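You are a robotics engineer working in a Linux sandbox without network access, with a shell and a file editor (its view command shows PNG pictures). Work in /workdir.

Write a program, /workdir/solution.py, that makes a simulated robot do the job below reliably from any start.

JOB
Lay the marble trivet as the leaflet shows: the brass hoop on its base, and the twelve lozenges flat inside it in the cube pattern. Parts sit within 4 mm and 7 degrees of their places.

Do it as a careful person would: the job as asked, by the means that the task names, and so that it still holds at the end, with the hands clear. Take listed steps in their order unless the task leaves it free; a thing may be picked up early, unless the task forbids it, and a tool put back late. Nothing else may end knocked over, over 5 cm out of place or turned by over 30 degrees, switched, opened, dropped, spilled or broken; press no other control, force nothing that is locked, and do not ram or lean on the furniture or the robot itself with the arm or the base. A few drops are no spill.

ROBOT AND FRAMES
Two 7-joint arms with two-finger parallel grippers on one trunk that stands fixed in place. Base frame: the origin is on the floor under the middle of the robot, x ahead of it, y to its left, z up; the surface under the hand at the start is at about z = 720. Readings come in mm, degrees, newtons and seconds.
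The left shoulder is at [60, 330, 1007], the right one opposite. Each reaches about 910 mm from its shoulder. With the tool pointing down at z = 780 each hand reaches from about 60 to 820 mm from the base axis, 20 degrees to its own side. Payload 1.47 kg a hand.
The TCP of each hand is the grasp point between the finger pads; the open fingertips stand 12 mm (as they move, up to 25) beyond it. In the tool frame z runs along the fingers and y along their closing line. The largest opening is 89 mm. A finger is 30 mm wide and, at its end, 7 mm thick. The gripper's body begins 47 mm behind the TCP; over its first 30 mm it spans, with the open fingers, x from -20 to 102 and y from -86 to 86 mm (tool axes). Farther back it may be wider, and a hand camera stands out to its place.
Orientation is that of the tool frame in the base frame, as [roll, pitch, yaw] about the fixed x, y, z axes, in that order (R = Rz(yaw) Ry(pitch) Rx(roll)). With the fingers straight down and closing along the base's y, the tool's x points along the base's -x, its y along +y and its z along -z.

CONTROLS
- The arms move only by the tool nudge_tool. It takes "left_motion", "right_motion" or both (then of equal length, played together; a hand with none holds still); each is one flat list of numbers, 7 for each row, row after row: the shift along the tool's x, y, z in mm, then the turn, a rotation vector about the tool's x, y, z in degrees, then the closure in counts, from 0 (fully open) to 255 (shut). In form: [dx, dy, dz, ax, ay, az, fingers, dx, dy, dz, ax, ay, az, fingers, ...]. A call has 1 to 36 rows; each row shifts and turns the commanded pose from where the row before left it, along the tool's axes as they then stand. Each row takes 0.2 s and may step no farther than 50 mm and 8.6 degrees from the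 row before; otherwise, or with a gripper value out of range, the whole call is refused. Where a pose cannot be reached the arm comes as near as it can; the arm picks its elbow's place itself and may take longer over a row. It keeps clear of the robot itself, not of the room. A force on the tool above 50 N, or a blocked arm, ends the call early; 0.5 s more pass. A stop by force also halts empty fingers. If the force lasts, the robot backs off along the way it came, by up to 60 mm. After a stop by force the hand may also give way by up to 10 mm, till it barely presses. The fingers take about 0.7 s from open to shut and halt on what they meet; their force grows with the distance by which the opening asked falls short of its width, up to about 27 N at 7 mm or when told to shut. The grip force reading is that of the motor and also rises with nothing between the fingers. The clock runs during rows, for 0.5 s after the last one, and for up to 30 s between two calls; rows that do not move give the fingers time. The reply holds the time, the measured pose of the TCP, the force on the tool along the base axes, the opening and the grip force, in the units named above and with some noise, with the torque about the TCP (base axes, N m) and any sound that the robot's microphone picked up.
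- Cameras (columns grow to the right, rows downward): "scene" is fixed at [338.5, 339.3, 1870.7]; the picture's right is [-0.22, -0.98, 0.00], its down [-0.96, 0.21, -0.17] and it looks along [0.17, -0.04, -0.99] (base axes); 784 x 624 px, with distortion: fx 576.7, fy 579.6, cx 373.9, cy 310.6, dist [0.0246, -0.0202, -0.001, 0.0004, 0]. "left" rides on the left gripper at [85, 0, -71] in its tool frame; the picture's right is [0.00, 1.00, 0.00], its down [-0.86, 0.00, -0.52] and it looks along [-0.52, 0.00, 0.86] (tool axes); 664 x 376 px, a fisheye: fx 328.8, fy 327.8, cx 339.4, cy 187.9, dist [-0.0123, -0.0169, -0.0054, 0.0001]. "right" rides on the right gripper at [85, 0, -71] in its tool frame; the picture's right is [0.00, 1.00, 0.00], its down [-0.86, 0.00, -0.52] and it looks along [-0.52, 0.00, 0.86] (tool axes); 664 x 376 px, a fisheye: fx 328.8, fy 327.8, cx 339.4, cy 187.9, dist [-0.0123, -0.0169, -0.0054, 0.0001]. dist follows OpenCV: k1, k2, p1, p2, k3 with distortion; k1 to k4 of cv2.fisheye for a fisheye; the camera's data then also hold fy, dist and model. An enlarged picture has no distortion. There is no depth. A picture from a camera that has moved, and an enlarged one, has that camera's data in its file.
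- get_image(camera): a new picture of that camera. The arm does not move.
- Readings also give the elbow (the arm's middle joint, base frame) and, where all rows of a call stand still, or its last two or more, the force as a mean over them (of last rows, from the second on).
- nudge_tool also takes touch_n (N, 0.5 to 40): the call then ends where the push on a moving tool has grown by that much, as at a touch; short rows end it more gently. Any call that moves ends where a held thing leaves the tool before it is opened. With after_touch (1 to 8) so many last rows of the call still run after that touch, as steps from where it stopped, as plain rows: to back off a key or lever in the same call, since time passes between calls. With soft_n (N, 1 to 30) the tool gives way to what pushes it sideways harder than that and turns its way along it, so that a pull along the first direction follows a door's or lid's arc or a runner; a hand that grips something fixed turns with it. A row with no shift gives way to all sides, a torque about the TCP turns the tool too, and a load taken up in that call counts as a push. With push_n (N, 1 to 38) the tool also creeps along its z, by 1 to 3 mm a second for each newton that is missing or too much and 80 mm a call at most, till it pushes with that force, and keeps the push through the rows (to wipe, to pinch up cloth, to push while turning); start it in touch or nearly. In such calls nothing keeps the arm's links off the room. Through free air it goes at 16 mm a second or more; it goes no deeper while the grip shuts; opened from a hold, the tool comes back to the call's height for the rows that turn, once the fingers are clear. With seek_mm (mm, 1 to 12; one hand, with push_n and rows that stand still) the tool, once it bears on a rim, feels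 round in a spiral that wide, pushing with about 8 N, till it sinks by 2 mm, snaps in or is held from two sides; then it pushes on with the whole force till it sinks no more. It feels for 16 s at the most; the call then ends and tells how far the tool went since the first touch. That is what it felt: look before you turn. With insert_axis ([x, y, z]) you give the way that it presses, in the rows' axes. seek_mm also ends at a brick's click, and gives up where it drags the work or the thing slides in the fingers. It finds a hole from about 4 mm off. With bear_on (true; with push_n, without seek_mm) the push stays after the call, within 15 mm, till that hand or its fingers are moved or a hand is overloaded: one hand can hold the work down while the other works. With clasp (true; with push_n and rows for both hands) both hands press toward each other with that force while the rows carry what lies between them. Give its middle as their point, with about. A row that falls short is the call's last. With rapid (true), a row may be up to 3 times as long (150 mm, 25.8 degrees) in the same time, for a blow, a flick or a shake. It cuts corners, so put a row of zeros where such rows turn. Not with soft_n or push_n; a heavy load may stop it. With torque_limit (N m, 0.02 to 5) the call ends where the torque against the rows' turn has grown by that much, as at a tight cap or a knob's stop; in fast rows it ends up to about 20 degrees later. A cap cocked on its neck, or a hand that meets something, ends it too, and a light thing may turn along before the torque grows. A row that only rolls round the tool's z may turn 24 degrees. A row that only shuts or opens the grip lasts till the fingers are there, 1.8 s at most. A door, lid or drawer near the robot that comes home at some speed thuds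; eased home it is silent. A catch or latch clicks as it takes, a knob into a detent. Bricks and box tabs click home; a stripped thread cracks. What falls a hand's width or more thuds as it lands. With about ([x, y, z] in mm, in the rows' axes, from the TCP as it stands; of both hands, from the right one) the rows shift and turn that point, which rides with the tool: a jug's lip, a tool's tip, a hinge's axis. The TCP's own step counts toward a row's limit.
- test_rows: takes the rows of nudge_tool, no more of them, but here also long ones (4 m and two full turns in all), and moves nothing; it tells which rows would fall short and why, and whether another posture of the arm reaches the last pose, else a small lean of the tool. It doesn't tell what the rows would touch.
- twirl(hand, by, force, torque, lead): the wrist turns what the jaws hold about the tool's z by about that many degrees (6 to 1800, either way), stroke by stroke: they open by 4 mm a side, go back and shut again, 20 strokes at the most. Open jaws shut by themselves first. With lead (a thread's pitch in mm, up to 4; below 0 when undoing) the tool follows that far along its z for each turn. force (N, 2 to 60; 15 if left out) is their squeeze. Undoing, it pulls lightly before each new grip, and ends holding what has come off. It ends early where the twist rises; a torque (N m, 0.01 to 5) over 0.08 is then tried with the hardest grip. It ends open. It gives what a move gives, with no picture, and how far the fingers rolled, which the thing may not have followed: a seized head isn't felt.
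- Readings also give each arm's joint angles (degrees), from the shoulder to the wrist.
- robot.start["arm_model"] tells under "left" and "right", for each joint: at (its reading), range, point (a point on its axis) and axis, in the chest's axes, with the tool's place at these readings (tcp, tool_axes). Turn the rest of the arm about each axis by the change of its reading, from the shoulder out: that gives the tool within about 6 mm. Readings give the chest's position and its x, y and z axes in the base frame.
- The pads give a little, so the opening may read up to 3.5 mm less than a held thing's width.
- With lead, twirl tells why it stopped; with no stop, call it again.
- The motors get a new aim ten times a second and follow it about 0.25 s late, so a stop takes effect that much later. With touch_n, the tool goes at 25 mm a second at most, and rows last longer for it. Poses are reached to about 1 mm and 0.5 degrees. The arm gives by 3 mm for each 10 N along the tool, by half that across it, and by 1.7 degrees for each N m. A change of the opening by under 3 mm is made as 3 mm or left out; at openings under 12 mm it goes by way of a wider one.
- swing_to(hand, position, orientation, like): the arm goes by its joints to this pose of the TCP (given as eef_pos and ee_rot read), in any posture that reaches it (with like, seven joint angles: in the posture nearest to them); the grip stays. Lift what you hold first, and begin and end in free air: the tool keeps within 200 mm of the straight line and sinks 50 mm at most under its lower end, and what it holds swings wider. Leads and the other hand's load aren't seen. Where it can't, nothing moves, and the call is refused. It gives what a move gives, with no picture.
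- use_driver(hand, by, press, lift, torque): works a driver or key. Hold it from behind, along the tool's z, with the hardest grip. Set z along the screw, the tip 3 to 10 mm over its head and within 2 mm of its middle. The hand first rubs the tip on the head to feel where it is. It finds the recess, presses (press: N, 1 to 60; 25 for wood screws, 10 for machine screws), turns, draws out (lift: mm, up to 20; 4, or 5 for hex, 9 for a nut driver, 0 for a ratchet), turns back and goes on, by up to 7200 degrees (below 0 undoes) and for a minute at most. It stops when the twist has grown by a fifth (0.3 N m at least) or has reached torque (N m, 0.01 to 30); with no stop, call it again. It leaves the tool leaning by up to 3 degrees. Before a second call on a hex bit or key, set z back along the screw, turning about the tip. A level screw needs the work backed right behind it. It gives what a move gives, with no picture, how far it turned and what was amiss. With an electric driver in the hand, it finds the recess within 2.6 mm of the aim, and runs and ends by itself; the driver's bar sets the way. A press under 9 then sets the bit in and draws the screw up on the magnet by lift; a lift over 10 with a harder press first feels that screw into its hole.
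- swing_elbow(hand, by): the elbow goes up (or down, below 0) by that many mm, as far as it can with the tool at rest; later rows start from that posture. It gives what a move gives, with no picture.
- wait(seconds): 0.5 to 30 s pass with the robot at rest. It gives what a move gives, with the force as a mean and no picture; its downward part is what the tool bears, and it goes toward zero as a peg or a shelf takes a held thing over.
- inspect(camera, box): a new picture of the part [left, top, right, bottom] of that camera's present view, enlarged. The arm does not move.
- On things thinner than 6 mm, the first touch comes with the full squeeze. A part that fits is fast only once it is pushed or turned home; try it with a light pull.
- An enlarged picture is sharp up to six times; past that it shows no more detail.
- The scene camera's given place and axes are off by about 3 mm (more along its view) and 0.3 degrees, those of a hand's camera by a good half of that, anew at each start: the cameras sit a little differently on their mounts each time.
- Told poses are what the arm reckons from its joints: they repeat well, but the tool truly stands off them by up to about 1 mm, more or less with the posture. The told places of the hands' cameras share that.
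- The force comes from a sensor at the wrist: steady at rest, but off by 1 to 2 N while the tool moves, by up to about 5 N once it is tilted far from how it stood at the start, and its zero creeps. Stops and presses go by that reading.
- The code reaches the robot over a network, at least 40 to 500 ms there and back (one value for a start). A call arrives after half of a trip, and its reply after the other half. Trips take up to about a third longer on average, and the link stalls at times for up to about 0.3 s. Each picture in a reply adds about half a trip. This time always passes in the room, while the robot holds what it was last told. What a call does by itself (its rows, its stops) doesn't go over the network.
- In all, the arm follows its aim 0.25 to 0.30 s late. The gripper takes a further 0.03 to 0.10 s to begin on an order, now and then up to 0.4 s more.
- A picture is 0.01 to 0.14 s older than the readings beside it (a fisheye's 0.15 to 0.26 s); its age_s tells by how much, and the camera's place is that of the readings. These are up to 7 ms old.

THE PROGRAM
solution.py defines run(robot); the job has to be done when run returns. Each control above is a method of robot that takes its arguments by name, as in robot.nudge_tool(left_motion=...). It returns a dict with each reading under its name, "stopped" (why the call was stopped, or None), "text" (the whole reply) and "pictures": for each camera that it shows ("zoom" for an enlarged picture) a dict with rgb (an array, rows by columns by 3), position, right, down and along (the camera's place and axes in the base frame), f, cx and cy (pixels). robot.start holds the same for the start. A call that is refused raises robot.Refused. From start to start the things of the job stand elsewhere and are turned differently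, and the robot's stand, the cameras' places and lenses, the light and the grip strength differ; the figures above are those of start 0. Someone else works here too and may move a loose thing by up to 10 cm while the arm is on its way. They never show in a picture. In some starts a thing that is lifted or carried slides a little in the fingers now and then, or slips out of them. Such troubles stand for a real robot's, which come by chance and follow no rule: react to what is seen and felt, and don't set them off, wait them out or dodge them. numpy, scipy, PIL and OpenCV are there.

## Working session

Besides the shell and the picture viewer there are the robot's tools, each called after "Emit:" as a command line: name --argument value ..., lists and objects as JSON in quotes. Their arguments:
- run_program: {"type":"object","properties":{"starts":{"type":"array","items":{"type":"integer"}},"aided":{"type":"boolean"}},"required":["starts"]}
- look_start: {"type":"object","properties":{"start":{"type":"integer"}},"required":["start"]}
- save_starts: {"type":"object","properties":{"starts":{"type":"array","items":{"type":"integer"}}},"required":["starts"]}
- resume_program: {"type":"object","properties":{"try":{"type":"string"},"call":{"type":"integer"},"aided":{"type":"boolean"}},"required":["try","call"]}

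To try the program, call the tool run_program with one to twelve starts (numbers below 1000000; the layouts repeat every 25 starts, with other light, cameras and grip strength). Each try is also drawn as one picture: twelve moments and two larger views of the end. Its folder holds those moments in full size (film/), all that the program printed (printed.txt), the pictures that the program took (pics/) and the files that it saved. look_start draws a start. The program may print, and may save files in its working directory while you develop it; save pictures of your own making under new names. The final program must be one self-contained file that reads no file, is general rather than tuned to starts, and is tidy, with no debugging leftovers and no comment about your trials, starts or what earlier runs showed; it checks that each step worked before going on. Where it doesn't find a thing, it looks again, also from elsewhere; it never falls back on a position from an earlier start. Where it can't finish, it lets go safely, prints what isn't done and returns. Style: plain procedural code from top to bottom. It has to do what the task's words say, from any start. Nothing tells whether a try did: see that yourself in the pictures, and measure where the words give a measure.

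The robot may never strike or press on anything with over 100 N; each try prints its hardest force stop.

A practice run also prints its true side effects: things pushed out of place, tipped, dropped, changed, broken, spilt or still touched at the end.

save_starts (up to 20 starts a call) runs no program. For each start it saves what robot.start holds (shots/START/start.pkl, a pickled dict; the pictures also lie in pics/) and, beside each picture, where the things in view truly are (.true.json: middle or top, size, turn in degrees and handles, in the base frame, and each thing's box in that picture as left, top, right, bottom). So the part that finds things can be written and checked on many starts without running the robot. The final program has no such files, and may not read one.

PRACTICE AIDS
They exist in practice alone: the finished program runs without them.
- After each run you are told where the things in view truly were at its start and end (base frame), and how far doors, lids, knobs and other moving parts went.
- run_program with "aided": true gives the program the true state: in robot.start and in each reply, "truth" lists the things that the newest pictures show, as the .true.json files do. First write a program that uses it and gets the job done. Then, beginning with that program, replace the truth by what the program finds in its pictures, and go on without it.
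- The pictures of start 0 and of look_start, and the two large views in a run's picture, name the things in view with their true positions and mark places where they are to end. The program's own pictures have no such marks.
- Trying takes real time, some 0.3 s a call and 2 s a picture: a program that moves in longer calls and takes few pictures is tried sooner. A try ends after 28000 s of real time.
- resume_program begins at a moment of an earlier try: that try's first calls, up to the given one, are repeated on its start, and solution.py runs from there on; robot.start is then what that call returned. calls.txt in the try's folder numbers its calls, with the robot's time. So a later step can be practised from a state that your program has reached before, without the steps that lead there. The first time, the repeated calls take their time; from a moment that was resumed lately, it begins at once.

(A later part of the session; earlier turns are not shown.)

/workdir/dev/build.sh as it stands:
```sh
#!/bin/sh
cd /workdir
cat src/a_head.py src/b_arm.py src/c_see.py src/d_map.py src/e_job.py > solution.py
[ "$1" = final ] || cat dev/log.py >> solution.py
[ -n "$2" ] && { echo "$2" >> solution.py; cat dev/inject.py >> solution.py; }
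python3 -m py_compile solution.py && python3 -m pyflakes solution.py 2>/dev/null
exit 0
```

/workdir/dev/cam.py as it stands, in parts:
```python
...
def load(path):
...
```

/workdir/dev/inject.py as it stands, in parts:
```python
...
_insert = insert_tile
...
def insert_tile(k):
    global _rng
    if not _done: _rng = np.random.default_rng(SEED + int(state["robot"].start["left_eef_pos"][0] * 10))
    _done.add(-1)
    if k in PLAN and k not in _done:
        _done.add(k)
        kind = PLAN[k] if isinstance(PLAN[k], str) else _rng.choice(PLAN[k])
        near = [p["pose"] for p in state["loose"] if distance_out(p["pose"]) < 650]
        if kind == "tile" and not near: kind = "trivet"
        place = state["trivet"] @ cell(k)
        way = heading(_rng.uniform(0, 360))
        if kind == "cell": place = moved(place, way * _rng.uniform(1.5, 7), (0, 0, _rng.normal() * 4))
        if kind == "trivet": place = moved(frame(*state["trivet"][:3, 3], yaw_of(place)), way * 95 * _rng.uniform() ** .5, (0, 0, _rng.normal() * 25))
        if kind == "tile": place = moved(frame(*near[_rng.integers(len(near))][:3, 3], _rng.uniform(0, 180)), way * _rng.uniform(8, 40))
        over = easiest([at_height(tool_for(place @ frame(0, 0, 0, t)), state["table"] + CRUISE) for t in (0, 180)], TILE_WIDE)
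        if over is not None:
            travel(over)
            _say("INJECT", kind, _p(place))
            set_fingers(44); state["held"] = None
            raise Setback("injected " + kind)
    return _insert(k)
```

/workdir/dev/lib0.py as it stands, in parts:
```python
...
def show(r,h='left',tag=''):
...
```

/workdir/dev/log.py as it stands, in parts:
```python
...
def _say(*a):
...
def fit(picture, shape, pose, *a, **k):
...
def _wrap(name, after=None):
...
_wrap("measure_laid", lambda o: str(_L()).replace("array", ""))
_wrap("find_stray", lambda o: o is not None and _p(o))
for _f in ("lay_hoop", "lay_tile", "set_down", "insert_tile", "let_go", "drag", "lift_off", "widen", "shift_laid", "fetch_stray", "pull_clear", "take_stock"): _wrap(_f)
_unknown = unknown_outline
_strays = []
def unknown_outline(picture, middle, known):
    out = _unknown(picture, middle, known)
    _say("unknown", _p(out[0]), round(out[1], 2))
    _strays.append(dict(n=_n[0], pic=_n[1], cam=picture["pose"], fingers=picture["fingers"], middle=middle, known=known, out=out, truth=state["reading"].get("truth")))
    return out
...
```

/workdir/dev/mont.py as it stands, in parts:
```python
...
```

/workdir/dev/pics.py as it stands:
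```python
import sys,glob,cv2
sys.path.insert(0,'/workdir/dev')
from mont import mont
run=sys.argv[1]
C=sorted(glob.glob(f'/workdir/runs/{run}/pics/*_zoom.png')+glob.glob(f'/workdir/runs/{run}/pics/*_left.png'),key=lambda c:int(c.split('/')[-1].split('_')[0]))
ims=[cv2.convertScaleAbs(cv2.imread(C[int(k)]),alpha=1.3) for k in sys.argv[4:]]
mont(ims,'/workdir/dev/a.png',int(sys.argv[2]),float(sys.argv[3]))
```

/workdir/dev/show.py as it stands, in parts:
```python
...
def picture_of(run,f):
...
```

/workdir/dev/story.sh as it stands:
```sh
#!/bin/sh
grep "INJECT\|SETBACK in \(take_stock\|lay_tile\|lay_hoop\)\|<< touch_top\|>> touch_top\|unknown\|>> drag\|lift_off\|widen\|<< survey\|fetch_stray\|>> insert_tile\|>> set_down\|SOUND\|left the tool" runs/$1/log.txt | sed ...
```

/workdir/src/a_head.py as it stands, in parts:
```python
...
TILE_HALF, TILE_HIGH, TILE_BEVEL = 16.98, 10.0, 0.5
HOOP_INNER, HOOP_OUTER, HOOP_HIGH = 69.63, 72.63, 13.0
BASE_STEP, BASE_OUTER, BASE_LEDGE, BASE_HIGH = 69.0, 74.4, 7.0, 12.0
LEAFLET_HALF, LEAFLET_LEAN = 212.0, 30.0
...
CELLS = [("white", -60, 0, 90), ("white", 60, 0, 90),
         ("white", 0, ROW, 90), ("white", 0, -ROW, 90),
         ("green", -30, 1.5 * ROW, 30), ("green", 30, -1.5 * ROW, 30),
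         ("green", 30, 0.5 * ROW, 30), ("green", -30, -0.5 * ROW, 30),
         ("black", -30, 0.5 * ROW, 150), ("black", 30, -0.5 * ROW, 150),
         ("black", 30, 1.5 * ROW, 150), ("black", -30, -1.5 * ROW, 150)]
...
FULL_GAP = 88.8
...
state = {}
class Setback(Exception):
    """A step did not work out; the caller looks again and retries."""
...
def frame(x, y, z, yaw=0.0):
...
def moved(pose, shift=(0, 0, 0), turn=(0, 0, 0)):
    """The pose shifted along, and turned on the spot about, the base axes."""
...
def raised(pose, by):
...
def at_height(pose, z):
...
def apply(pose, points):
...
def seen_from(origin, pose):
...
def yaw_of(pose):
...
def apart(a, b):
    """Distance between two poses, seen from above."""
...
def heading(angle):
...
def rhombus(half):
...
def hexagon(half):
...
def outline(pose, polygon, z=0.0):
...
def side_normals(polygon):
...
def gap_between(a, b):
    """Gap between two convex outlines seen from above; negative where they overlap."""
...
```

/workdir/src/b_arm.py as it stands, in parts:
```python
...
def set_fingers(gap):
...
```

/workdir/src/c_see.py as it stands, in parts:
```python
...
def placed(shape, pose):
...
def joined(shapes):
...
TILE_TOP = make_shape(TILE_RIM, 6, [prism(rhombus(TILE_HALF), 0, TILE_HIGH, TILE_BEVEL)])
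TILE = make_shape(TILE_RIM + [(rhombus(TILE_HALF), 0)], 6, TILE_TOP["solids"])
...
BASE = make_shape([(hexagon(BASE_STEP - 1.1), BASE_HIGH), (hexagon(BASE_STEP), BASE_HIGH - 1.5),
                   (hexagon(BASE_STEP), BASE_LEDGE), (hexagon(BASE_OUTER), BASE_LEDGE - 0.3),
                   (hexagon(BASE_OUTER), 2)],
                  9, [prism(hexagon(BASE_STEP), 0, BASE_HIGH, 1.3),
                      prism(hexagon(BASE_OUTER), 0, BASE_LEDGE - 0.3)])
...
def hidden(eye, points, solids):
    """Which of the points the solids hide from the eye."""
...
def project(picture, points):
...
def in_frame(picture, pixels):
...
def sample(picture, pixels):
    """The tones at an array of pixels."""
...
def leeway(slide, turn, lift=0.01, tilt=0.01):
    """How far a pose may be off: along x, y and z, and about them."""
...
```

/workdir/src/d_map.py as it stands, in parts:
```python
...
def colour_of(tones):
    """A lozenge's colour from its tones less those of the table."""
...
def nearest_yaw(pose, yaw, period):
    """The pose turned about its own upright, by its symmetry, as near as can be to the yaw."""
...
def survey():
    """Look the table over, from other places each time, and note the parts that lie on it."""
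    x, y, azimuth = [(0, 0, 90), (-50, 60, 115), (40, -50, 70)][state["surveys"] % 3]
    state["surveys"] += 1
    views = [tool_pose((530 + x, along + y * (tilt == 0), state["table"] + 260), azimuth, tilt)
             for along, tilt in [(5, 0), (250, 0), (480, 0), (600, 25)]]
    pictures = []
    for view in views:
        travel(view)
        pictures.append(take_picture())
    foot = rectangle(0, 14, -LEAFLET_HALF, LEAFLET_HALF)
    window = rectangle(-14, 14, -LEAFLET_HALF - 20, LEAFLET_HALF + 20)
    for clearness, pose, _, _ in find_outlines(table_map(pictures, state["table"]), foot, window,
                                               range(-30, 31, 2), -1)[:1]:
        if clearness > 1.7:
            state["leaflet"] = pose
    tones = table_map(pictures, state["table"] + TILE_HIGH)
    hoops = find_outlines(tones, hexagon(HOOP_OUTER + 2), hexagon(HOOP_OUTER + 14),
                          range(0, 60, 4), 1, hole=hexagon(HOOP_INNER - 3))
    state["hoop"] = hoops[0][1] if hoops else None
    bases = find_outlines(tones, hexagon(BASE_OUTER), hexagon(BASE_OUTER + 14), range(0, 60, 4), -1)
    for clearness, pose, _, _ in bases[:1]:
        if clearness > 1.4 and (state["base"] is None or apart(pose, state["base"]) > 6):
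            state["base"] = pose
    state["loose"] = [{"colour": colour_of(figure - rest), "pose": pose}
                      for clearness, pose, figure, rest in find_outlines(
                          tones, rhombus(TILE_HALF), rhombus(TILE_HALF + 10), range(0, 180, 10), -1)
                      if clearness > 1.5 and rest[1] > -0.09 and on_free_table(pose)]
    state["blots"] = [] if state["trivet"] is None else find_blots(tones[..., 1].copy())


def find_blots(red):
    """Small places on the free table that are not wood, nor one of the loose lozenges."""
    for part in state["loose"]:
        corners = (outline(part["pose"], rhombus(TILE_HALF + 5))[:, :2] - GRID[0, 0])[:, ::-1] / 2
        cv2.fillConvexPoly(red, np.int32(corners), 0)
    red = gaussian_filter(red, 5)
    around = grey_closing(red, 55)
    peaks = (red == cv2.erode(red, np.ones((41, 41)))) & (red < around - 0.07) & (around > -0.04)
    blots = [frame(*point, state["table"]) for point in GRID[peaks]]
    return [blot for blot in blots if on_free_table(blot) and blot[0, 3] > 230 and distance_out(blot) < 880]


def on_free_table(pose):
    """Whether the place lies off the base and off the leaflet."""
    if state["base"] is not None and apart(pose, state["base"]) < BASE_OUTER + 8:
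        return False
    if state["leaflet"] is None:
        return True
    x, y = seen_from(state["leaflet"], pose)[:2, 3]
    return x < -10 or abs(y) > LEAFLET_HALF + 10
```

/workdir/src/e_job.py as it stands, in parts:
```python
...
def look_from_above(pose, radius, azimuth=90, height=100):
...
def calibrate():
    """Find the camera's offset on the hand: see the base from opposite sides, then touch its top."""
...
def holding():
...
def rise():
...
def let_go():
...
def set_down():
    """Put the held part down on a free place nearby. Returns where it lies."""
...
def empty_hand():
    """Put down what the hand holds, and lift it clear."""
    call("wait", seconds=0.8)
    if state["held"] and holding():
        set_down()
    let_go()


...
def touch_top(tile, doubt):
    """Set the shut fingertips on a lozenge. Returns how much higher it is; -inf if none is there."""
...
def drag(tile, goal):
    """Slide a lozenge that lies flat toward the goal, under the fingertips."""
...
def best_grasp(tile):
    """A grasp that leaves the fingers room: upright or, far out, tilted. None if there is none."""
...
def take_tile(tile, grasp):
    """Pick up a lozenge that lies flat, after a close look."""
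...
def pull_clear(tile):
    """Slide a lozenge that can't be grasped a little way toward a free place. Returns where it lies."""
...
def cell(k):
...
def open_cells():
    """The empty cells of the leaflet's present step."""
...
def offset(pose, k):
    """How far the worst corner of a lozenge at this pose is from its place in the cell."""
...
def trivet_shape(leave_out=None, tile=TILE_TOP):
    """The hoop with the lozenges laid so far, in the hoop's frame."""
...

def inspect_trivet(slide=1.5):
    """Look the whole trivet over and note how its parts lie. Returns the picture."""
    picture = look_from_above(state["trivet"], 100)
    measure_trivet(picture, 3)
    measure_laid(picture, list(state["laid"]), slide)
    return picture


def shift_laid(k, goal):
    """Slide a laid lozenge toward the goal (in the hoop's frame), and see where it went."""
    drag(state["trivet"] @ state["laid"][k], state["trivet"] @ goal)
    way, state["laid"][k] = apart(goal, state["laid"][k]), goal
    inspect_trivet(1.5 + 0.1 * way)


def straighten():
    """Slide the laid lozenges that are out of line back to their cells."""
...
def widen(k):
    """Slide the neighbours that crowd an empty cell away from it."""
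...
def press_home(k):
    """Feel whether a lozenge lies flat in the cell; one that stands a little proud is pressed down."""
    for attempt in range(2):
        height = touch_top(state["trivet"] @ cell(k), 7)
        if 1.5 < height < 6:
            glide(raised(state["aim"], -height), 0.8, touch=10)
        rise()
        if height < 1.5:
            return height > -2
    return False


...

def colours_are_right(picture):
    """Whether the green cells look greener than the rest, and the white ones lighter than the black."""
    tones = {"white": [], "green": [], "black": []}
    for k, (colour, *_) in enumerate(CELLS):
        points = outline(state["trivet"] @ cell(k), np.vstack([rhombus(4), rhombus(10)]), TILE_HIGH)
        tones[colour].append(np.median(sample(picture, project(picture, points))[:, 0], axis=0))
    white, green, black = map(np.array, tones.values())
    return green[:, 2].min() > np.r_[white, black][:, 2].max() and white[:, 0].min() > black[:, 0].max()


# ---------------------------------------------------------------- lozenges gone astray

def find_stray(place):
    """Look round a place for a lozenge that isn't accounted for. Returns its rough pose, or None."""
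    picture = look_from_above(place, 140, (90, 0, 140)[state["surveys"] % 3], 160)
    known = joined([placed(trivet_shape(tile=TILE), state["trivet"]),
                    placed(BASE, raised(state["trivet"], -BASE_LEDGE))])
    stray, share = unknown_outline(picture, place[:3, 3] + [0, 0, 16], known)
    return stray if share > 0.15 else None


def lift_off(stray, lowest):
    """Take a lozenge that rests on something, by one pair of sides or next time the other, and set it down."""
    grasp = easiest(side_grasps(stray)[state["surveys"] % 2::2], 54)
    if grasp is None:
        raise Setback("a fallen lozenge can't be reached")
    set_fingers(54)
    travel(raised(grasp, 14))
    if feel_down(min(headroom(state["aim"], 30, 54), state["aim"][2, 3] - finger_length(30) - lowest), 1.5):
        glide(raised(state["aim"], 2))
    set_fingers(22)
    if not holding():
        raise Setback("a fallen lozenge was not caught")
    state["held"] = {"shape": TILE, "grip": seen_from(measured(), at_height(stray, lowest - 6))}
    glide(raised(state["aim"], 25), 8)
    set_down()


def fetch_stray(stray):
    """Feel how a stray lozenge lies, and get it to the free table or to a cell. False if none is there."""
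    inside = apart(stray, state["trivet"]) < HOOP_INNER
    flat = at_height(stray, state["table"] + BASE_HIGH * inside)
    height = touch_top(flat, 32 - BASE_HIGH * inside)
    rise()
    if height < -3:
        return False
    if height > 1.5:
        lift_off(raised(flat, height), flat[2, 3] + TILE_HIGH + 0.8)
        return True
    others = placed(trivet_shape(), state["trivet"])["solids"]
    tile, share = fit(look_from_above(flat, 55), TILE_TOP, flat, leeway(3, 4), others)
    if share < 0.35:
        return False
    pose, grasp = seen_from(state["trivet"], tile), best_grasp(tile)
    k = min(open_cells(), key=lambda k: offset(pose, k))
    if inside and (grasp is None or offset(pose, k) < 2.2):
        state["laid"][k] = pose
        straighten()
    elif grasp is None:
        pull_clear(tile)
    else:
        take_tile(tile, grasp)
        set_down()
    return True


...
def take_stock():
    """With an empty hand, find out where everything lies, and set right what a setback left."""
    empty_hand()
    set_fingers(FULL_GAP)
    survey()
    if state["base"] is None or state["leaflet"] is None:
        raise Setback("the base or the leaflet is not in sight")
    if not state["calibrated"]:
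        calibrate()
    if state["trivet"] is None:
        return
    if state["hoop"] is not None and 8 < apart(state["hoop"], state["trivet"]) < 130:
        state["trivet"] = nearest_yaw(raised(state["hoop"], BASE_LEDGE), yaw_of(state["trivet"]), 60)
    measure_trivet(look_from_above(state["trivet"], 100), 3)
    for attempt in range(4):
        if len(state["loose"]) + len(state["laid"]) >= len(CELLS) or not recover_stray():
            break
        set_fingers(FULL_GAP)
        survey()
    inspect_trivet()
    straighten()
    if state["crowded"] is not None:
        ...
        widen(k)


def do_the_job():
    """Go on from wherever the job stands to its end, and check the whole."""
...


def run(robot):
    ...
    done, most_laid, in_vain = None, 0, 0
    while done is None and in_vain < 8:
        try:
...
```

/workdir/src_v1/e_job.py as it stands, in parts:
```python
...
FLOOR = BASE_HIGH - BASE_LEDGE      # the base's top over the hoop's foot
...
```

View /workdir/dev/a.png

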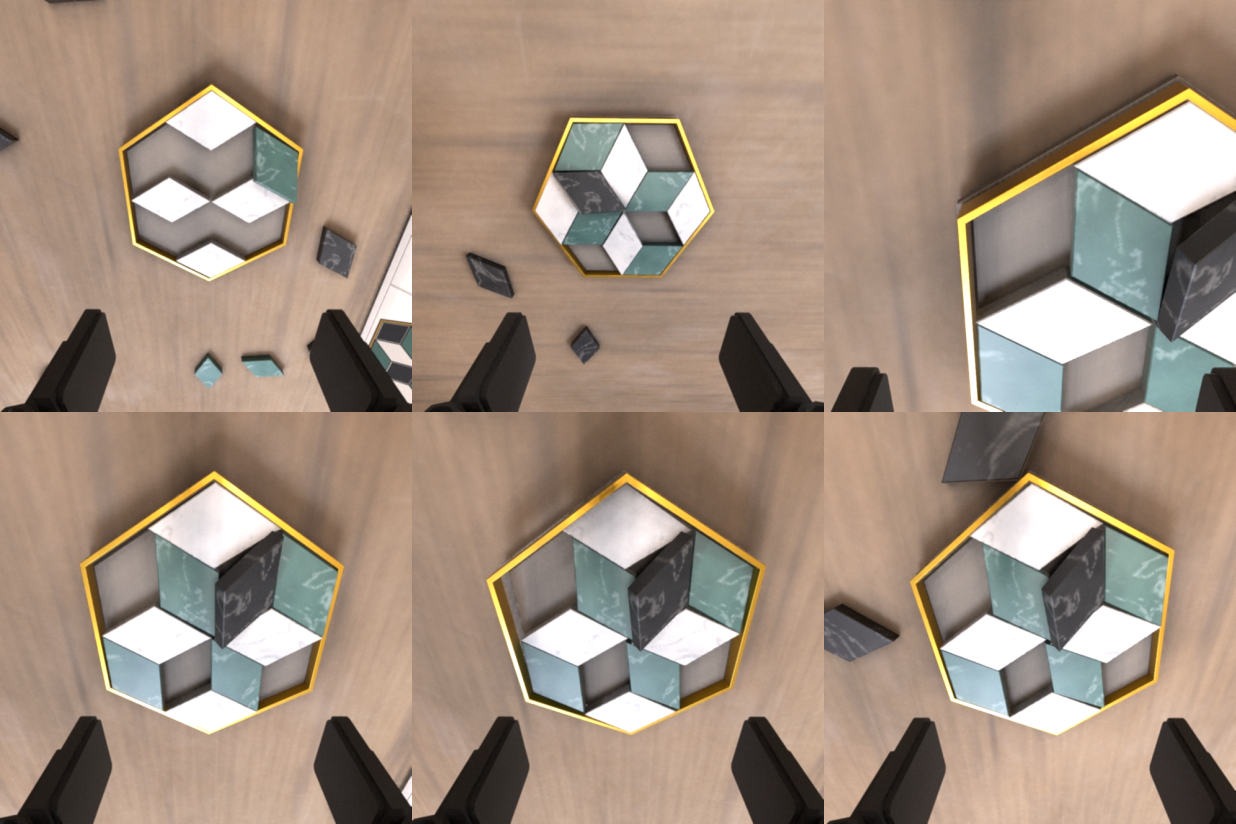

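```bash
cd /workdir; dev/story.sh 018_start22 150 | grep -v "survey\|>> fetch_stray" | sed -n 4,88p
```

```text
[128 p17 163s] >> set_down
[147 p18 190s] INJECT trivet (652.0 290.3 727.4 yaw -28.7)
[148 p18 192s] SETBACK in lay_tile injected trivet
[179 p24 231s] unknown (710.8 252.4 738.4 yaw 96.0) 0.5
[179 p24 231s] >> touch_top (710.8 252.4 720.4 yaw 96.0) 32.0
[185 p24 246s] << touch_top -0.4
[192 p25 254s] fit fetch_stray TOP (703.6 255.5 720.4 yaw 94.3) d [-7.2  3.0 -0.  ] [ 0.    0.   -1.6] share 0.1
[192 p25 254s] >> touch_top (605.6 269.4 732.4 yaw -0.1) 20.0
[195 p25 263s] << touch_top -inf
[196 p25 265s] >> touch_top (640.5 329.3 732.4 yaw -0.1) 20.0
[200 p25 273s] << touch_top -inf
[201 p25 274s] >> touch_top (571.2 329.5 732.4 yaw -0.1) 20.0
[205 p25 282s] << touch_top -inf
[221 p27 304s] >> insert_tile 1
[233 p29 318s] >> touch_top (605.7 269.7 732.4 yaw 0.2) 7
[238 p29 326s] << touch_top -0.6
[254 p31 343s] >> set_down
[273 p32 369s] STOP nudge_tool stopped in row 4 : the held thing left the tool
[273 p32 369s] SETBACK in take stopped in row 4 : the held thing left the tool
[273 p32 369s] SETBACK in lay_tile stopped in row 4 : the held thing left the tool
[304 p38 408s] unknown (648.8 297.0 738.4 yaw 152.0) 0.5
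[304 p38 408s] >> touch_top (648.8 297.0 732.4 yaw 152.0) 20.0
[309 p38 418s] << touch_top 6.7
[310 p38 419s] >> lift_off (648.8 297.0 739.1 yaw 152.0) 743.270386282619
[316 p38 429s] >> set_down
[356 p44 481s] INJECT tile (426.2 167.6 720.4 yaw 169.4)
[357 p44 483s] SETBACK in lay_tile injected tile
[387 p50 522s] unknown (831.0 296.0 726.4 yaw 120.0) 0.7
[387 p50 522s] >> touch_top (831.0 296.0 720.4 yaw 120.0) 32.0
[387 p50 522s] SETBACK in fetch_stray a lozenge is out of reach
[387 p50 522s] SETBACK in take_stock a lozenge is out of reach
[419 p56 560s] unknown (486.0 127.0 726.4 yaw 0.0) 0.7
[419 p56 560s] >> touch_top (486.0 127.0 720.4 yaw 0.0) 32.0
[423 p56 572s] << touch_top -0.4
[429 p57 580s] fit fetch_stray TOP (488.5 122.6 720.4 yaw 1.4) d [ 2.5 -4.3  0.  ] [-0.   -0.    1.4] share 0.8
[429 p57 580s] >> drag (488.5 122.6 720.4 yaw 1.4) (464.9 84.9 720.4 yaw 1.4)
[429 p57 580s] >> touch_top (488.5 122.6 720.4 yaw 1.4) 6
[434 p57 589s] << touch_top -0.5
[460 p62 624s] unknown (469.0 89.0 726.4 yaw 0.0) 0.7
[460 p62 624s] >> touch_top (469.0 89.0 720.4 yaw 0.0) 32.0
[464 p62 636s] << touch_top -0.3
[470 p63 644s] fit fetch_stray TOP (467.3 87.0 720.4 yaw 1.4) d [-1.6 -1.9  0.  ] [-0.   -0.    1.4] share 0.8
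[470 p63 644s] >> drag (467.3 87.0 720.4 yaw 1.4) (439.6 52.2 720.4 yaw 1.4)
[470 p63 644s] >> touch_top (467.3 87.0 720.4 yaw 1.4) 6
[475 p63 652s] << touch_top -0.5
[501 p68 688s] unknown (831.0 296.0 726.4 yaw 120.0) 0.7
[501 p68 688s] >> touch_top (831.0 296.0 720.4 yaw 120.0) 32.0
[501 p68 688s] SETBACK in fetch_stray a lozenge is out of reach
[501 p68 688s] SETBACK in take_stock a lozenge is out of reach
[533 p74 726s] unknown (439.0 165.0 726.4 yaw 172.0) 0.7
[533 p74 726s] >> touch_top (439.0 165.0 720.4 yaw 172.0) 32.0
[537 p74 738s] << touch_top 8.1
[538 p74 739s] >> lift_off (439.0 165.0 728.5 yaw 172.0) 731.270386282619
[544 p74 749s] >> set_down
[583 p80 801s] >> insert_tile 2
[603 p82 822s] >> touch_top (640.1 329.0 732.4 yaw 0.1) 7
[608 p82 829s] << touch_top -0.6
[623 p84 848s] >> insert_tile 3
[650 p86 874s] >> touch_top (571.0 329.2 732.4 yaw -0.0) 7
[655 p86 882s] << touch_top -0.4
[681 p88 909s] INJECT cell (653.3 363.6 732.4 yaw -58.2)
[682 p88 910s] SETBACK in lay_tile injected cell
[713 p94 950s] unknown (831.0 296.0 726.4 yaw 120.0) 0.8
[713 p94 950s] >> touch_top (831.0 296.0 720.4 yaw 120.0) 32.0
[713 p94 950s] SETBACK in fetch_stray a lozenge is out of reach
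[713 p94 950s] SETBACK in take_stock a lozenge is out of reach
[744 p100 985s] unknown (710.8 320.5 738.4 yaw 0.0) 0.2
[744 p100 985s] >> touch_top (710.8 320.5 720.4 yaw 0.0) 32.0
[750 p100 999s] << touch_top -0.4
[757 p101 1008s] fit fetch_stray TOP (709.9 319.0 720.4 yaw -0.3) d [-0.8 -1.4  0.  ] [-0.    0.   -0.3] share 0.2
[757 p101 1008s] >> touch_top (657.8 359.4 732.4 yaw -60.0) 20.0
[761 p101 1016s] << touch_top 7.4
[762 p101 1017s] >> lift_off (657.8 359.4 739.8 yaw -60.0) 743.270386282619
[768 p101 1028s] SETBACK in lift_off a fallen lozenge was not caught
[768 p101 1028s] SETBACK in fetch_stray a fallen lozenge was not caught
[768 p101 1028s] SETBACK in take_stock a fallen lozenge was not caught
[799 p107 1069s] unknown (652.1 356.3 738.4 yaw 124.0) 0.4
[799 p107 1069s] >> touch_top (652.1 356.3 732.4 yaw 124.0) 20.0
[803 p107 1078s] << touch_top 6.1
[804 p107 1079s] >> lift_off (652.1 356.3 738.5 yaw 124.0) 743.270386282619
[810 p107 1090s] SETBACK in lift_off a fallen lozenge was not caught
[810 p107 1090s] SETBACK in fetch_stray a fallen lozenge was not caught
[810 p107 1090s] SETBACK in take_stock a fallen lozenge was not caught
[841 p113 1128s] unknown (831.0 296.0 726.4 yaw 120.0) 0.8
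[841 p113 1128s] >> touch_top (831.0 296.0 720.4 yaw 120.0) 32.0
```

```bash
cd /workdir; awk -F'[][ ]' '$2>=757 && $2<=772 || $2>=799 && $2<=812' runs/018_start22/log.txt | grep -v "SETB\|STOP" | cut -c1-150;  dev/story.sh 018_start22 150 | grep -v "survey\|>> fetch_stray\|SETBACK in [fl]" | sed -n '83,112p'; grep "<< measure_laid" runs/018_start22/log.txt | tail -4 | cut -c1-220; python3 dev/pics.py 018_start22 3 .62 100 107 119 120 121 122
```

```text
[757 p101 1008s] fit fetch_stray TOP (709.95 319.05 720.41 yaw -0.39 tilt 0.00) d [-0.87 -1.46  0.  ] [-0.    0.   -0.39] share 0.23
[757 p101 1008s] >> fetch_stray (657.80 359.48 732.41 yaw -60.04 tilt 0.00)
[757 p101 1008s] >> touch_top (657.80 359.48 732.41 yaw -60.04 tilt 0.00) 20.0
[760 p101 1014s]    feel_down aim [657.8  359.48 774.4 ] off [0.3  0.72 0.  ] [-0.05  0.09 -0.06] F [0.2, -0.2, 1.1]
[761 p101 1016s]    feel_down aim [657.8  359.48 774.3 ] off [0.2  0.72 0.  ] [-0.1   0.17 -0.06] F [0.0, -0.2, 1.0]
[761 p101 1016s] << touch_top 7.46
[762 p101 1017s] >> lift_off (657.80 359.48 739.86 yaw -60.04 tilt 0.00) 743.2070386282619
[767 p101 1026s]    feel_down aim [657.8  359.48 767.78] off [-0.2   0.32 -0.28] [ 0.26 -0.15 -0.06] F [-0.2, 0.0, 0.7]
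[768 p101 1028s] >> take_stock
[769 p101 1030s] >> let_go
[772 p101 1034s] >> survey
[799 p107 1069s] unknown (652.16 356.34 738.41 yaw 124.00 tilt 0.00) 0.49
[799 p107 1069s] << find_stray (652.16 356.34 738.41 yaw 124.00 tilt 0.00)
[799 p107 1069s] >> fetch_stray (652.16 356.34 738.41 yaw 124.00 tilt 0.00)
[799 p107 1069s] >> touch_top (652.16 356.34 732.41 yaw 124.00 tilt 0.00) 20.0
[802 p107 1077s]    feel_down aim [652.16 356.34 773.4 ] off [ 0.54 -0.54  0.  ] [0.22 0.03 0.1 ] F [0.3, -0.3, 1.5]
[803 p107 1078s]    feel_down aim [652.16 356.34 773.  ] off [0.64 0.06 0.  ] [0.22 0.03 0.2 ] F [-0.3, -0.2, 0.3]
[803 p107 1078s] << touch_top 6.16
[804 p107 1079s] >> lift_off (652.16 356.34 738.56 yaw 124.00 tilt 0.00) 743.2070386282619
[809 p107 1089s]    feel_down aim [652.16 356.34 767.78] off [ 0.44  0.26 -0.28] [-0.1  -0.01 -0.2 ] F [-0.2, -0.2, 0.6]
[810 p107 1090s] >> take_stock
[811 p107 1092s] >> let_go
[882 p120 1181s] >> drag (639.8 325.5 732.4 yaw 0.1) (623.3 299.3 732.4 yaw -59.9)
[882 p120 1181s] >> touch_top (639.8 325.5 732.4 yaw 0.1) 6
[887 p120 1190s] << touch_top -0.3
[896 p121 1203s] >> drag (627.2 300.6 732.4 yaw -45.5) (623.4 299.0 732.4 yaw -59.9)
[896 p121 1203s] >> touch_top (627.2 300.6 732.4 yaw -45.5) 6
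[902 p121 1214s] << touch_top -0.4
[911 p122 1227s] >> drag (644.4 324.4 732.4 yaw 0.5) (640.9 329.1 732.4 yaw -0.0)
[911 p122 1227s] >> touch_top (644.4 324.4 732.4 yaw 0.5) 6
[915 p122 1235s] << touch_top -inf
[915 p122 1235s] SETBACK in take_stock a lozenge does not lie where it was seen
[945 p128 1272s] SETBACK in take_stock a laid lozenge is not in its place
[976 p134 1308s] unknown (831.0 295.0 726.4 yaw 120.0) 0.8
[976 p134 1308s] >> touch_top (831.0 295.0 720.4 yaw 120.0) 32.0
[976 p134 1308s] SETBACK in take_stock a lozenge is out of reach
[1007 p140 1344s] unknown (625.7 304.6 738.4 yaw 124.0) 0.2
[1007 p140 1344s] >> touch_top (625.7 304.6 732.4 yaw 124.0) 20.0
[1012 p140 1357s] << touch_top -0.3
[1019 p141 1366s] fit fetch_stray TOP (625.4 298.8 732.4 yaw 131.9) d [-0.3 -5.8  0.  ] [-0.    0.    7.9] share 0.4
[1019 p141 1366s] >> drag (625.4 298.8 732.4 yaw 131.9) (640.4 328.5 732.4 yaw -0.2)
[1019 p141 1366s] >> touch_top (625.4 298.8 732.4 yaw 131.9) 6
[1025 p141 1377s] << touch_top -0.4
[1033 p142 1389s] >> drag (639.6 323.4 732.4 yaw -12.8) (640.1 328.4 732.4 yaw -0.2)
[1033 p142 1389s] >> touch_top (639.6 323.4 732.4 yaw -12.8) 6
[1039 p142 1399s] << touch_top -0.4
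[1047 p143 1409s] >> drag (628.0 293.3 732.4 yaw -59.7) (622.7 298.6 732.4 yaw -60.1)
[1047 p143 1409s] >> touch_top (628.0 293.3 732.4 yaw -59.7) 6
[1052 p143 1419s] << touch_top -inf
[1052 p143 1419s] SETBACK in take_stock a lozenge does not lie where it was seen
[1082 p149 1456s] >> drag (629.3 293.9 732.4 yaw -61.5) (622.3 298.4 732.4 yaw -60.4)
[1082 p149 1456s] >> touch_top (629.3 293.9 732.4 yaw -61.5) 6
[1082 p149 1456s] << measure_laid {0: ([-0.49, -0.22,  0.47]), 1: ([-0.99,  0.95, -1.36]), 3: ([-0.62,  1.16,  1.22]), 6: ([ 4.5 ,  7.04, -1.01]), 2: ([ 0.12,  0.96, -3.69])}
[1117 p155 1504s] << measure_laid {0: ([-0.51, -0.27,  0.62]), 1: ([-0.51,  0.52, -1.07]), 3: ([-0.55,  1.21,  1.37]), 6: ([ 3.2 ,  9.61, -1.77]), 2: ([-0.61,  0.88, -0.52])}
[1152 p161 1553s] << measure_laid {0: ([-0.34, -1.22,  0.8 ]), 1: ([-0.15,  0.03, -1.52]), 3: ([-0.16,  0.47,  1.48]), 6: ([ 3.87,  8.85, -0.14]), 2: ([0.24, 0.73, 0.96])}
[1187 p167 1600s] << measure_laid {0: ([-0.04, -0.67,  0.27]), 1: ([ 0.08, -0.51, -2.55]), 3: ([-0.19,  0.5 ,  0.99]), 6: ([2.33, 8.98, 1.42]), 2: ([-0.21,  0.76,  0.15])}
```

View /workdir/dev/a.png

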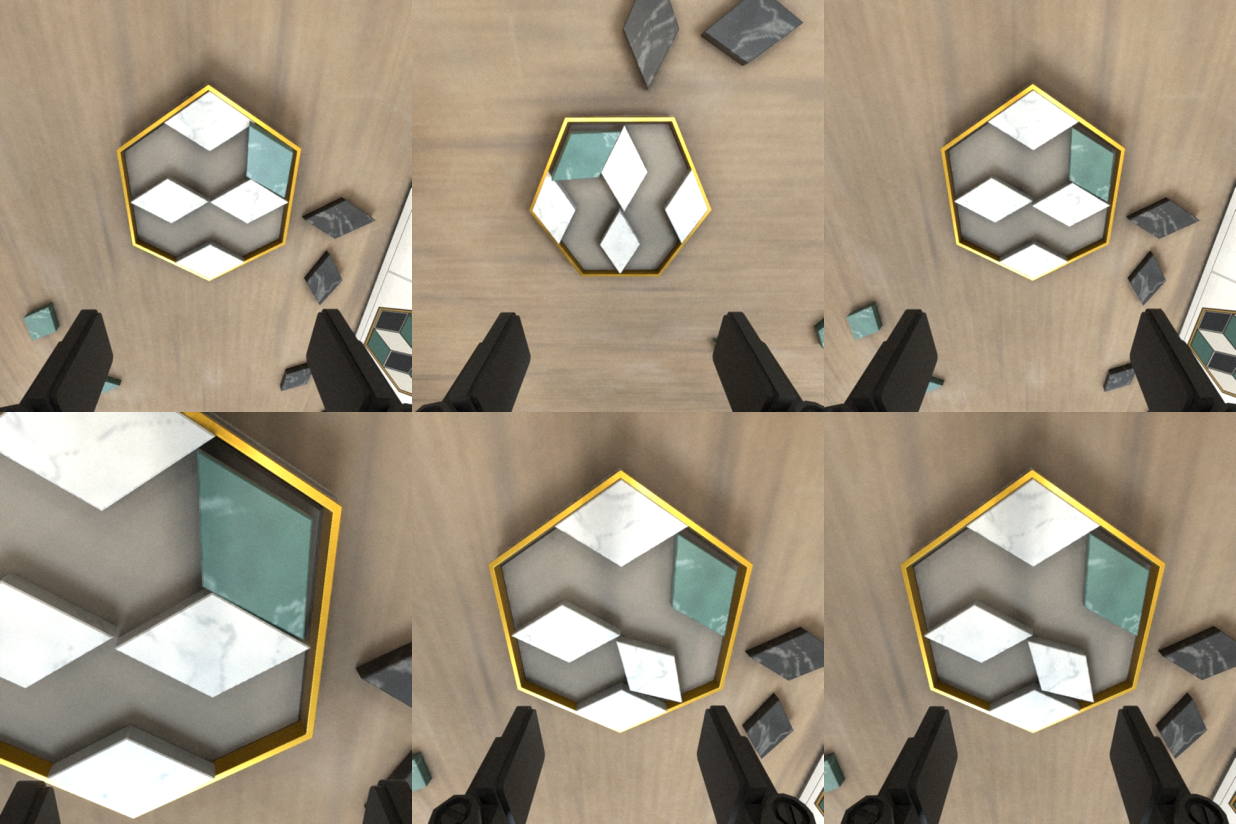

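```bash
cd /workdir; python3 - <<'EOF'
p='src/c_see.py';s=open(p).read()
s=s[:s.index("def unknown_outline")]
open(p,'w').write(s)
p='src/d_map.py';s=open(p).read()
a=s.index("def on_free_table")
s=s[:a]+'''def off_leaflet(points, margin):
    x, y, _ = np.moveaxis(apply(np.linalg.inv(state["leaflet"]), points), -1, 0)
    return (x < -margin) | (abs(y) > LEAFLET_HALF + margin)


def on_free_table(pose, margin=10):
    """Whether the place lies off the base and off the leaflet."""
    return apart(pose, state["base"]) > BASE_OUTER + 8 and off_leaflet(pose[:3, 3], margin)


def unknown_outline(picture, middle, radius, known):
    """The lozenge, with its top near the middle, that best fits the edges a known shape leaves unexplained.

    Returns its pose and the share of its outline that was met.
    """
    eye, rim, size = picture["pose"][:3, 3], 35, 2 * radius + 1
    steps = np.arange(-radius - rim, radius + rim + 1.0)
    points = middle + np.stack(np.meshgrid(steps, steps, [0], indexing="ij"), -1)[:, :, 0]
    pixels = project(picture, points)
    covered = hidden(eye, points.reshape(-1, 3), picture["fingers"]).reshape(points.shape[:2])
    usable = np.uint8(in_frame(picture, pixels) & off_leaflet(points, 5) & ~covered)
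    ends = known["edges"][~hidden(eye, known["edges"].mean(1), known["solids"])]
    ends = eye + (ends - eye) * ((middle[2] - eye[2]) / (ends[..., 2:] - eye[2]))
    cv2.polylines(usable, np.int32((ends - points[0, 0])[..., 1::-1] * 16), False, 0, 3, shift=4)
    along_x, along_y = np.gradient(sample(picture, pixels), axis=(0, 1))
    edges = ((along_x + 1j * along_y) ** 2).sum(2)      # squared, so that either side may be the lighter
    edges = gaussian_filter(usable * edges / (abs(edges) + 0.04 ** 2), 1.2)
    best, best_pose = 0.0, frame(*middle)
    for angle in range(0, 180, 4):
        corners, share = outline(frame(rim, rim, 0, angle), rhombus(TILE_HALF))[:, :2], 0
        for a, b, (x, y) in zip(corners, np.roll(corners, -1, axis=0), side_normals(corners)):
            across = (edges * (x - 1j * y) ** 2).real
            side = np.mean([across[row:row + size, column:column + size]
                            for row, column in np.rint(np.linspace(a, b, 15)[1:-1]).astype(int)], axis=0)
            share = share + np.sqrt(np.maximum(side, 0)) / 4
        row, column = np.unravel_index(share.argmax(), share.shape)
        if share.max() > best:
            best, best_pose = share.max(), frame(*points[rim + row, rim + column], angle)
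    return raised(best_pose, -TILE_HIGH), best ** 2


def tones_of(picture, tile):
    """The tones of a lozenge's top."""
    points = outline(tile, np.vstack([rhombus(4), rhombus(8), rhombus(12)]), TILE_HIGH)
    return np.median(sample(picture, project(picture, points))[:, 0], axis=0)


'''
s=s.replace("if on_free_table(blot) and blot","if on_free_table(blot, 25) and blot")
s=s.replace('''    state["loose"] = [{"colour"''','''    if state["base"] is None or state["leaflet"] is None:
        raise Setback("the base or the leaflet is not in sight")
    state["loose"] = [{"colour"''')
s=s.replace('''    pictures = []
    for view in views:''','''    set_fingers(FULL_GAP)
    pictures = []
    for view in views:''')
open(p,'w').write(s)

p='src/e_job.py';s=open(p).read()
s=s.replace('''    if state["held"] and holding():
        set_down()
    let_go()
''','''    if holding():
        set_down() if state["held"] else let_go()
    state["held"] = None
    rise()
''')
s=s.replace('''    drag(state["trivet"] @ state["laid"][k], state["trivet"] @ goal)
    way, state["laid"][k] = apart(goal, state["laid"][k]), goal
    inspect_trivet(1.5 + 0.1 * way)
''','''    pose = state["laid"].pop(k)
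    drag(state["trivet"] @ pose, state["trivet"] @ goal)
    state["laid"][k] = goal
    inspect_trivet(2 + 0.1 * offset(pose, k))
''')
s=s.replace('''def inspect_trivet(slide=1.5):''','''def inspect_trivet(slide=2.0):''')
s=s.replace('''        if 1.5 < height < 6:''','''        if 1 < height < 6:''').replace('''        if height < 1.5:
            return height > -2''','''        if height < 1:
            return height > -2.5''')
a=s.index("def colours_are_right");b=s.index("def lift_off")
s=s[:a]+'''def colours_are_right(picture):
    """Whether the green cells look greener than the rest, and the white ones lighter than the black."""
    tones = [tones_of(picture, state["trivet"] @ cell(k)) for k in range(len(CELLS))]
    white, green, black = np.reshape(tones, (3, 4, 3))
    return green[:, 2].min() > np.r_[white, black][:, 2].max() and white[:, 0].min() > black[:, 0].max()


# ---------------------------------------------------------------- lozenges gone astray

def find_stray(place, radius):
    """Look round a place for a lozenge that isn't accounted for. Returns its rough pose, or None."""
    picture = look_from_above(place, radius + 40, (90, 0, 140)[state["surveys"] % 3], 160)
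    known = [placed(trivet_shape(tile=TILE), state["trivet"]),
             placed(BASE, raised(state["trivet"], -BASE_LEDGE))]
    for part in state["loose"]:
        if apart(part["pose"], place) < radius + 50:
            known.append(placed(TILE, fit(picture, TILE, part["pose"], leeway(3, 4))[0]))
    stray, share = unknown_outline(picture, place[:3, 3] + [0, 0, 16], radius, joined(known))
    return stray if share > 0.3 else None


'''+s[b:]
a=s.index("def fetch_stray");b=s.index("def do_the_job")
s=s[:a]+'''def belongs_inside(picture, tile):
    """Whether a lozenge seen flat in the hoop has room there, and the colour of the present step."""
    space = outline(seen_from(state["trivet"], tile), rhombus(TILE_HALF - 2.5))
    table = project(picture, outline(state["trivet"], np.vstack([hexagon(90), hexagon(100)]), -BASE_LEDGE))
    table = np.median(sample(picture, table[in_frame(picture, table)])[:, 0], axis=0)
    return (all(gap_between(space, outline(pose, rhombus(TILE_HALF))) > 0 for pose in state["laid"].values())
            and colour_of(tones_of(picture, tile) - table) == CELLS[open_cells()[0]][0])


def fetch_stray(stray):
    """Feel how a stray lozenge lies, and get it to the free table or into a cell. False if none is there."""
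    inside = apart(stray, state["trivet"]) < HOOP_INNER
    flat = at_height(stray, state["table"] + BASE_HIGH * inside)
    height = touch_top(flat, 32 - BASE_HIGH * inside)
    rise()
    if height < -2.5:
        return False
    if height > 1:
        lift_off(raised(flat, height), flat[2, 3] + TILE_HIGH + 0.8)
        return True
    picture = look_from_above(state["trivet"], 110) if inside else look_from_above(flat, 55)
    tile, share = fit(picture, TILE_TOP, flat, leeway(3.5, 4), placed(trivet_shape(), state["trivet"])["solids"])
    if share < 0.35 or inside and not belongs_inside(picture, tile):
        return False
    pose, grasp = seen_from(state["trivet"], tile), best_grasp(tile)
    k = min(open_cells(), key=lambda k: offset(pose, k))
    if inside and (grasp is None or offset(pose, k) < 2.2):
        state["laid"][k] = pose
        straighten()
    elif grasp is None:
        pull_clear(tile)
    else:
        take_tile(tile, grasp)
        set_down()
    return True


def recover_stray(lost_at):
    """Fetch one lozenge that lies neither free on the table nor in its cell. False if none is found."""
    places = [(raised(state["trivet"], FLOOR), 115)] + [(blot, 50) for blot in state["blots"]]
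    for place, radius in sorted(places, key=lambda entry: apart(entry[0], lost_at))[:4]:
        stray = find_stray(place, radius)
        if stray is not None and fetch_stray(stray):
            return True
    return any(fetch_stray(state["trivet"] @ cell(k)) for k in open_cells())


# ---------------------------------------------------------------- the job

def take_stock():
    """With an empty hand, find out where everything lies, and set right what a setback left."""
    lost_at = state["aim"]
    empty_hand()
    survey()
    if not state["calibrated"]:
        calibrate()
    if state["trivet"] is None:
        return
    if state["hoop"] is not None and 8 < apart(state["hoop"], state["trivet"]) < 130:
        state["base"] = nearest_yaw(state["hoop"], yaw_of(state["trivet"]), 60)
        state["trivet"] = raised(state["base"], BASE_LEDGE)
    inspect_trivet()
    for attempt in range(4):
        if len(state["loose"]) + len(state["laid"]) >= len(CELLS) or not recover_stray(lost_at):
            break
        survey()
        inspect_trivet()
    straighten()
    if state["crowded"] is not None:
        k, state["crowded"] = state["crowded"], None
        widen(k)


'''+s[b:]
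s=s.replace("in_vain < 8","in_vain < 10")
open(p,'w').write(s)
p='dev/log.py';s=open(p).read()
s=s.replace("def unknown_outline(picture, middle, known):","def unknown_outline(picture, middle, radius, known):").replace("_unknown(picture, middle, known)","_unknown(picture, middle, radius, known)").replace("middle=middle,","middle=middle, radius=radius,")
s=s.replace('_wrap("find_stray"','_wrap("belongs_inside", lambda o: o)\n_wrap("find_stray"')
open(p,'w').write(s)
p='dev/inject.py';s=open(p).read()
s=s.replace('''        near = [''','''        if kind == "offset":
            global best_place
            _b = best_place
            n = [j for j in range(8, 12) if apart(cell(j), cell(k)) < 36][0]
            side = heading(90) * np.sign((cell(n) - cell(k))[1, 3])
            best_place = lambda k: moved(_b(k), heading(60) * np.sign(side[1]) * 1.8)
            _say("INJECT offset", n)
            try: return _insert(k)
            finally: best_place = _b
        near = [''')
open(p,'w').write(s)
EOF
sed -i 's/\\|>> insert_tile/\\|<< belongs\\|>> insert_tile/' dev/story.sh
dev/build.sh dev 'SEED = 2; PLAN = {0: "trivet", 3: "cell", 4: "cell", 5: "trivet", 6: "offset", 7: "offset", 10: "cell", 11: "trivet"}'; python3 - <<'EOF'
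exec(open('/workdir/dev/show.py').read())
S=pickle.load(open('/workdir/runs/018_start22/strays.pkl','rb'))
state['leaflet']=frame(796,280,720,1)
import time
for f in S[:3]:
    p=picture_of('018_start22',f);t=time.time();o=unknown_outline(p,f['middle'],115,f['known']);print(o[0][:3,3],yaw_of(o[0]),o[1],time.time()-t)
EOF
```

```text
[712.87 251.47 738.41] 96.00000000000001 0.6918817352414605 0.1438755989074707
[718.85 253.04 738.41] 96.00000000000001 0.6123079455609268 0.13997483253479004
[728.   241.   726.41] 92.0 0.6837907480237473 0.14198875427246094
```

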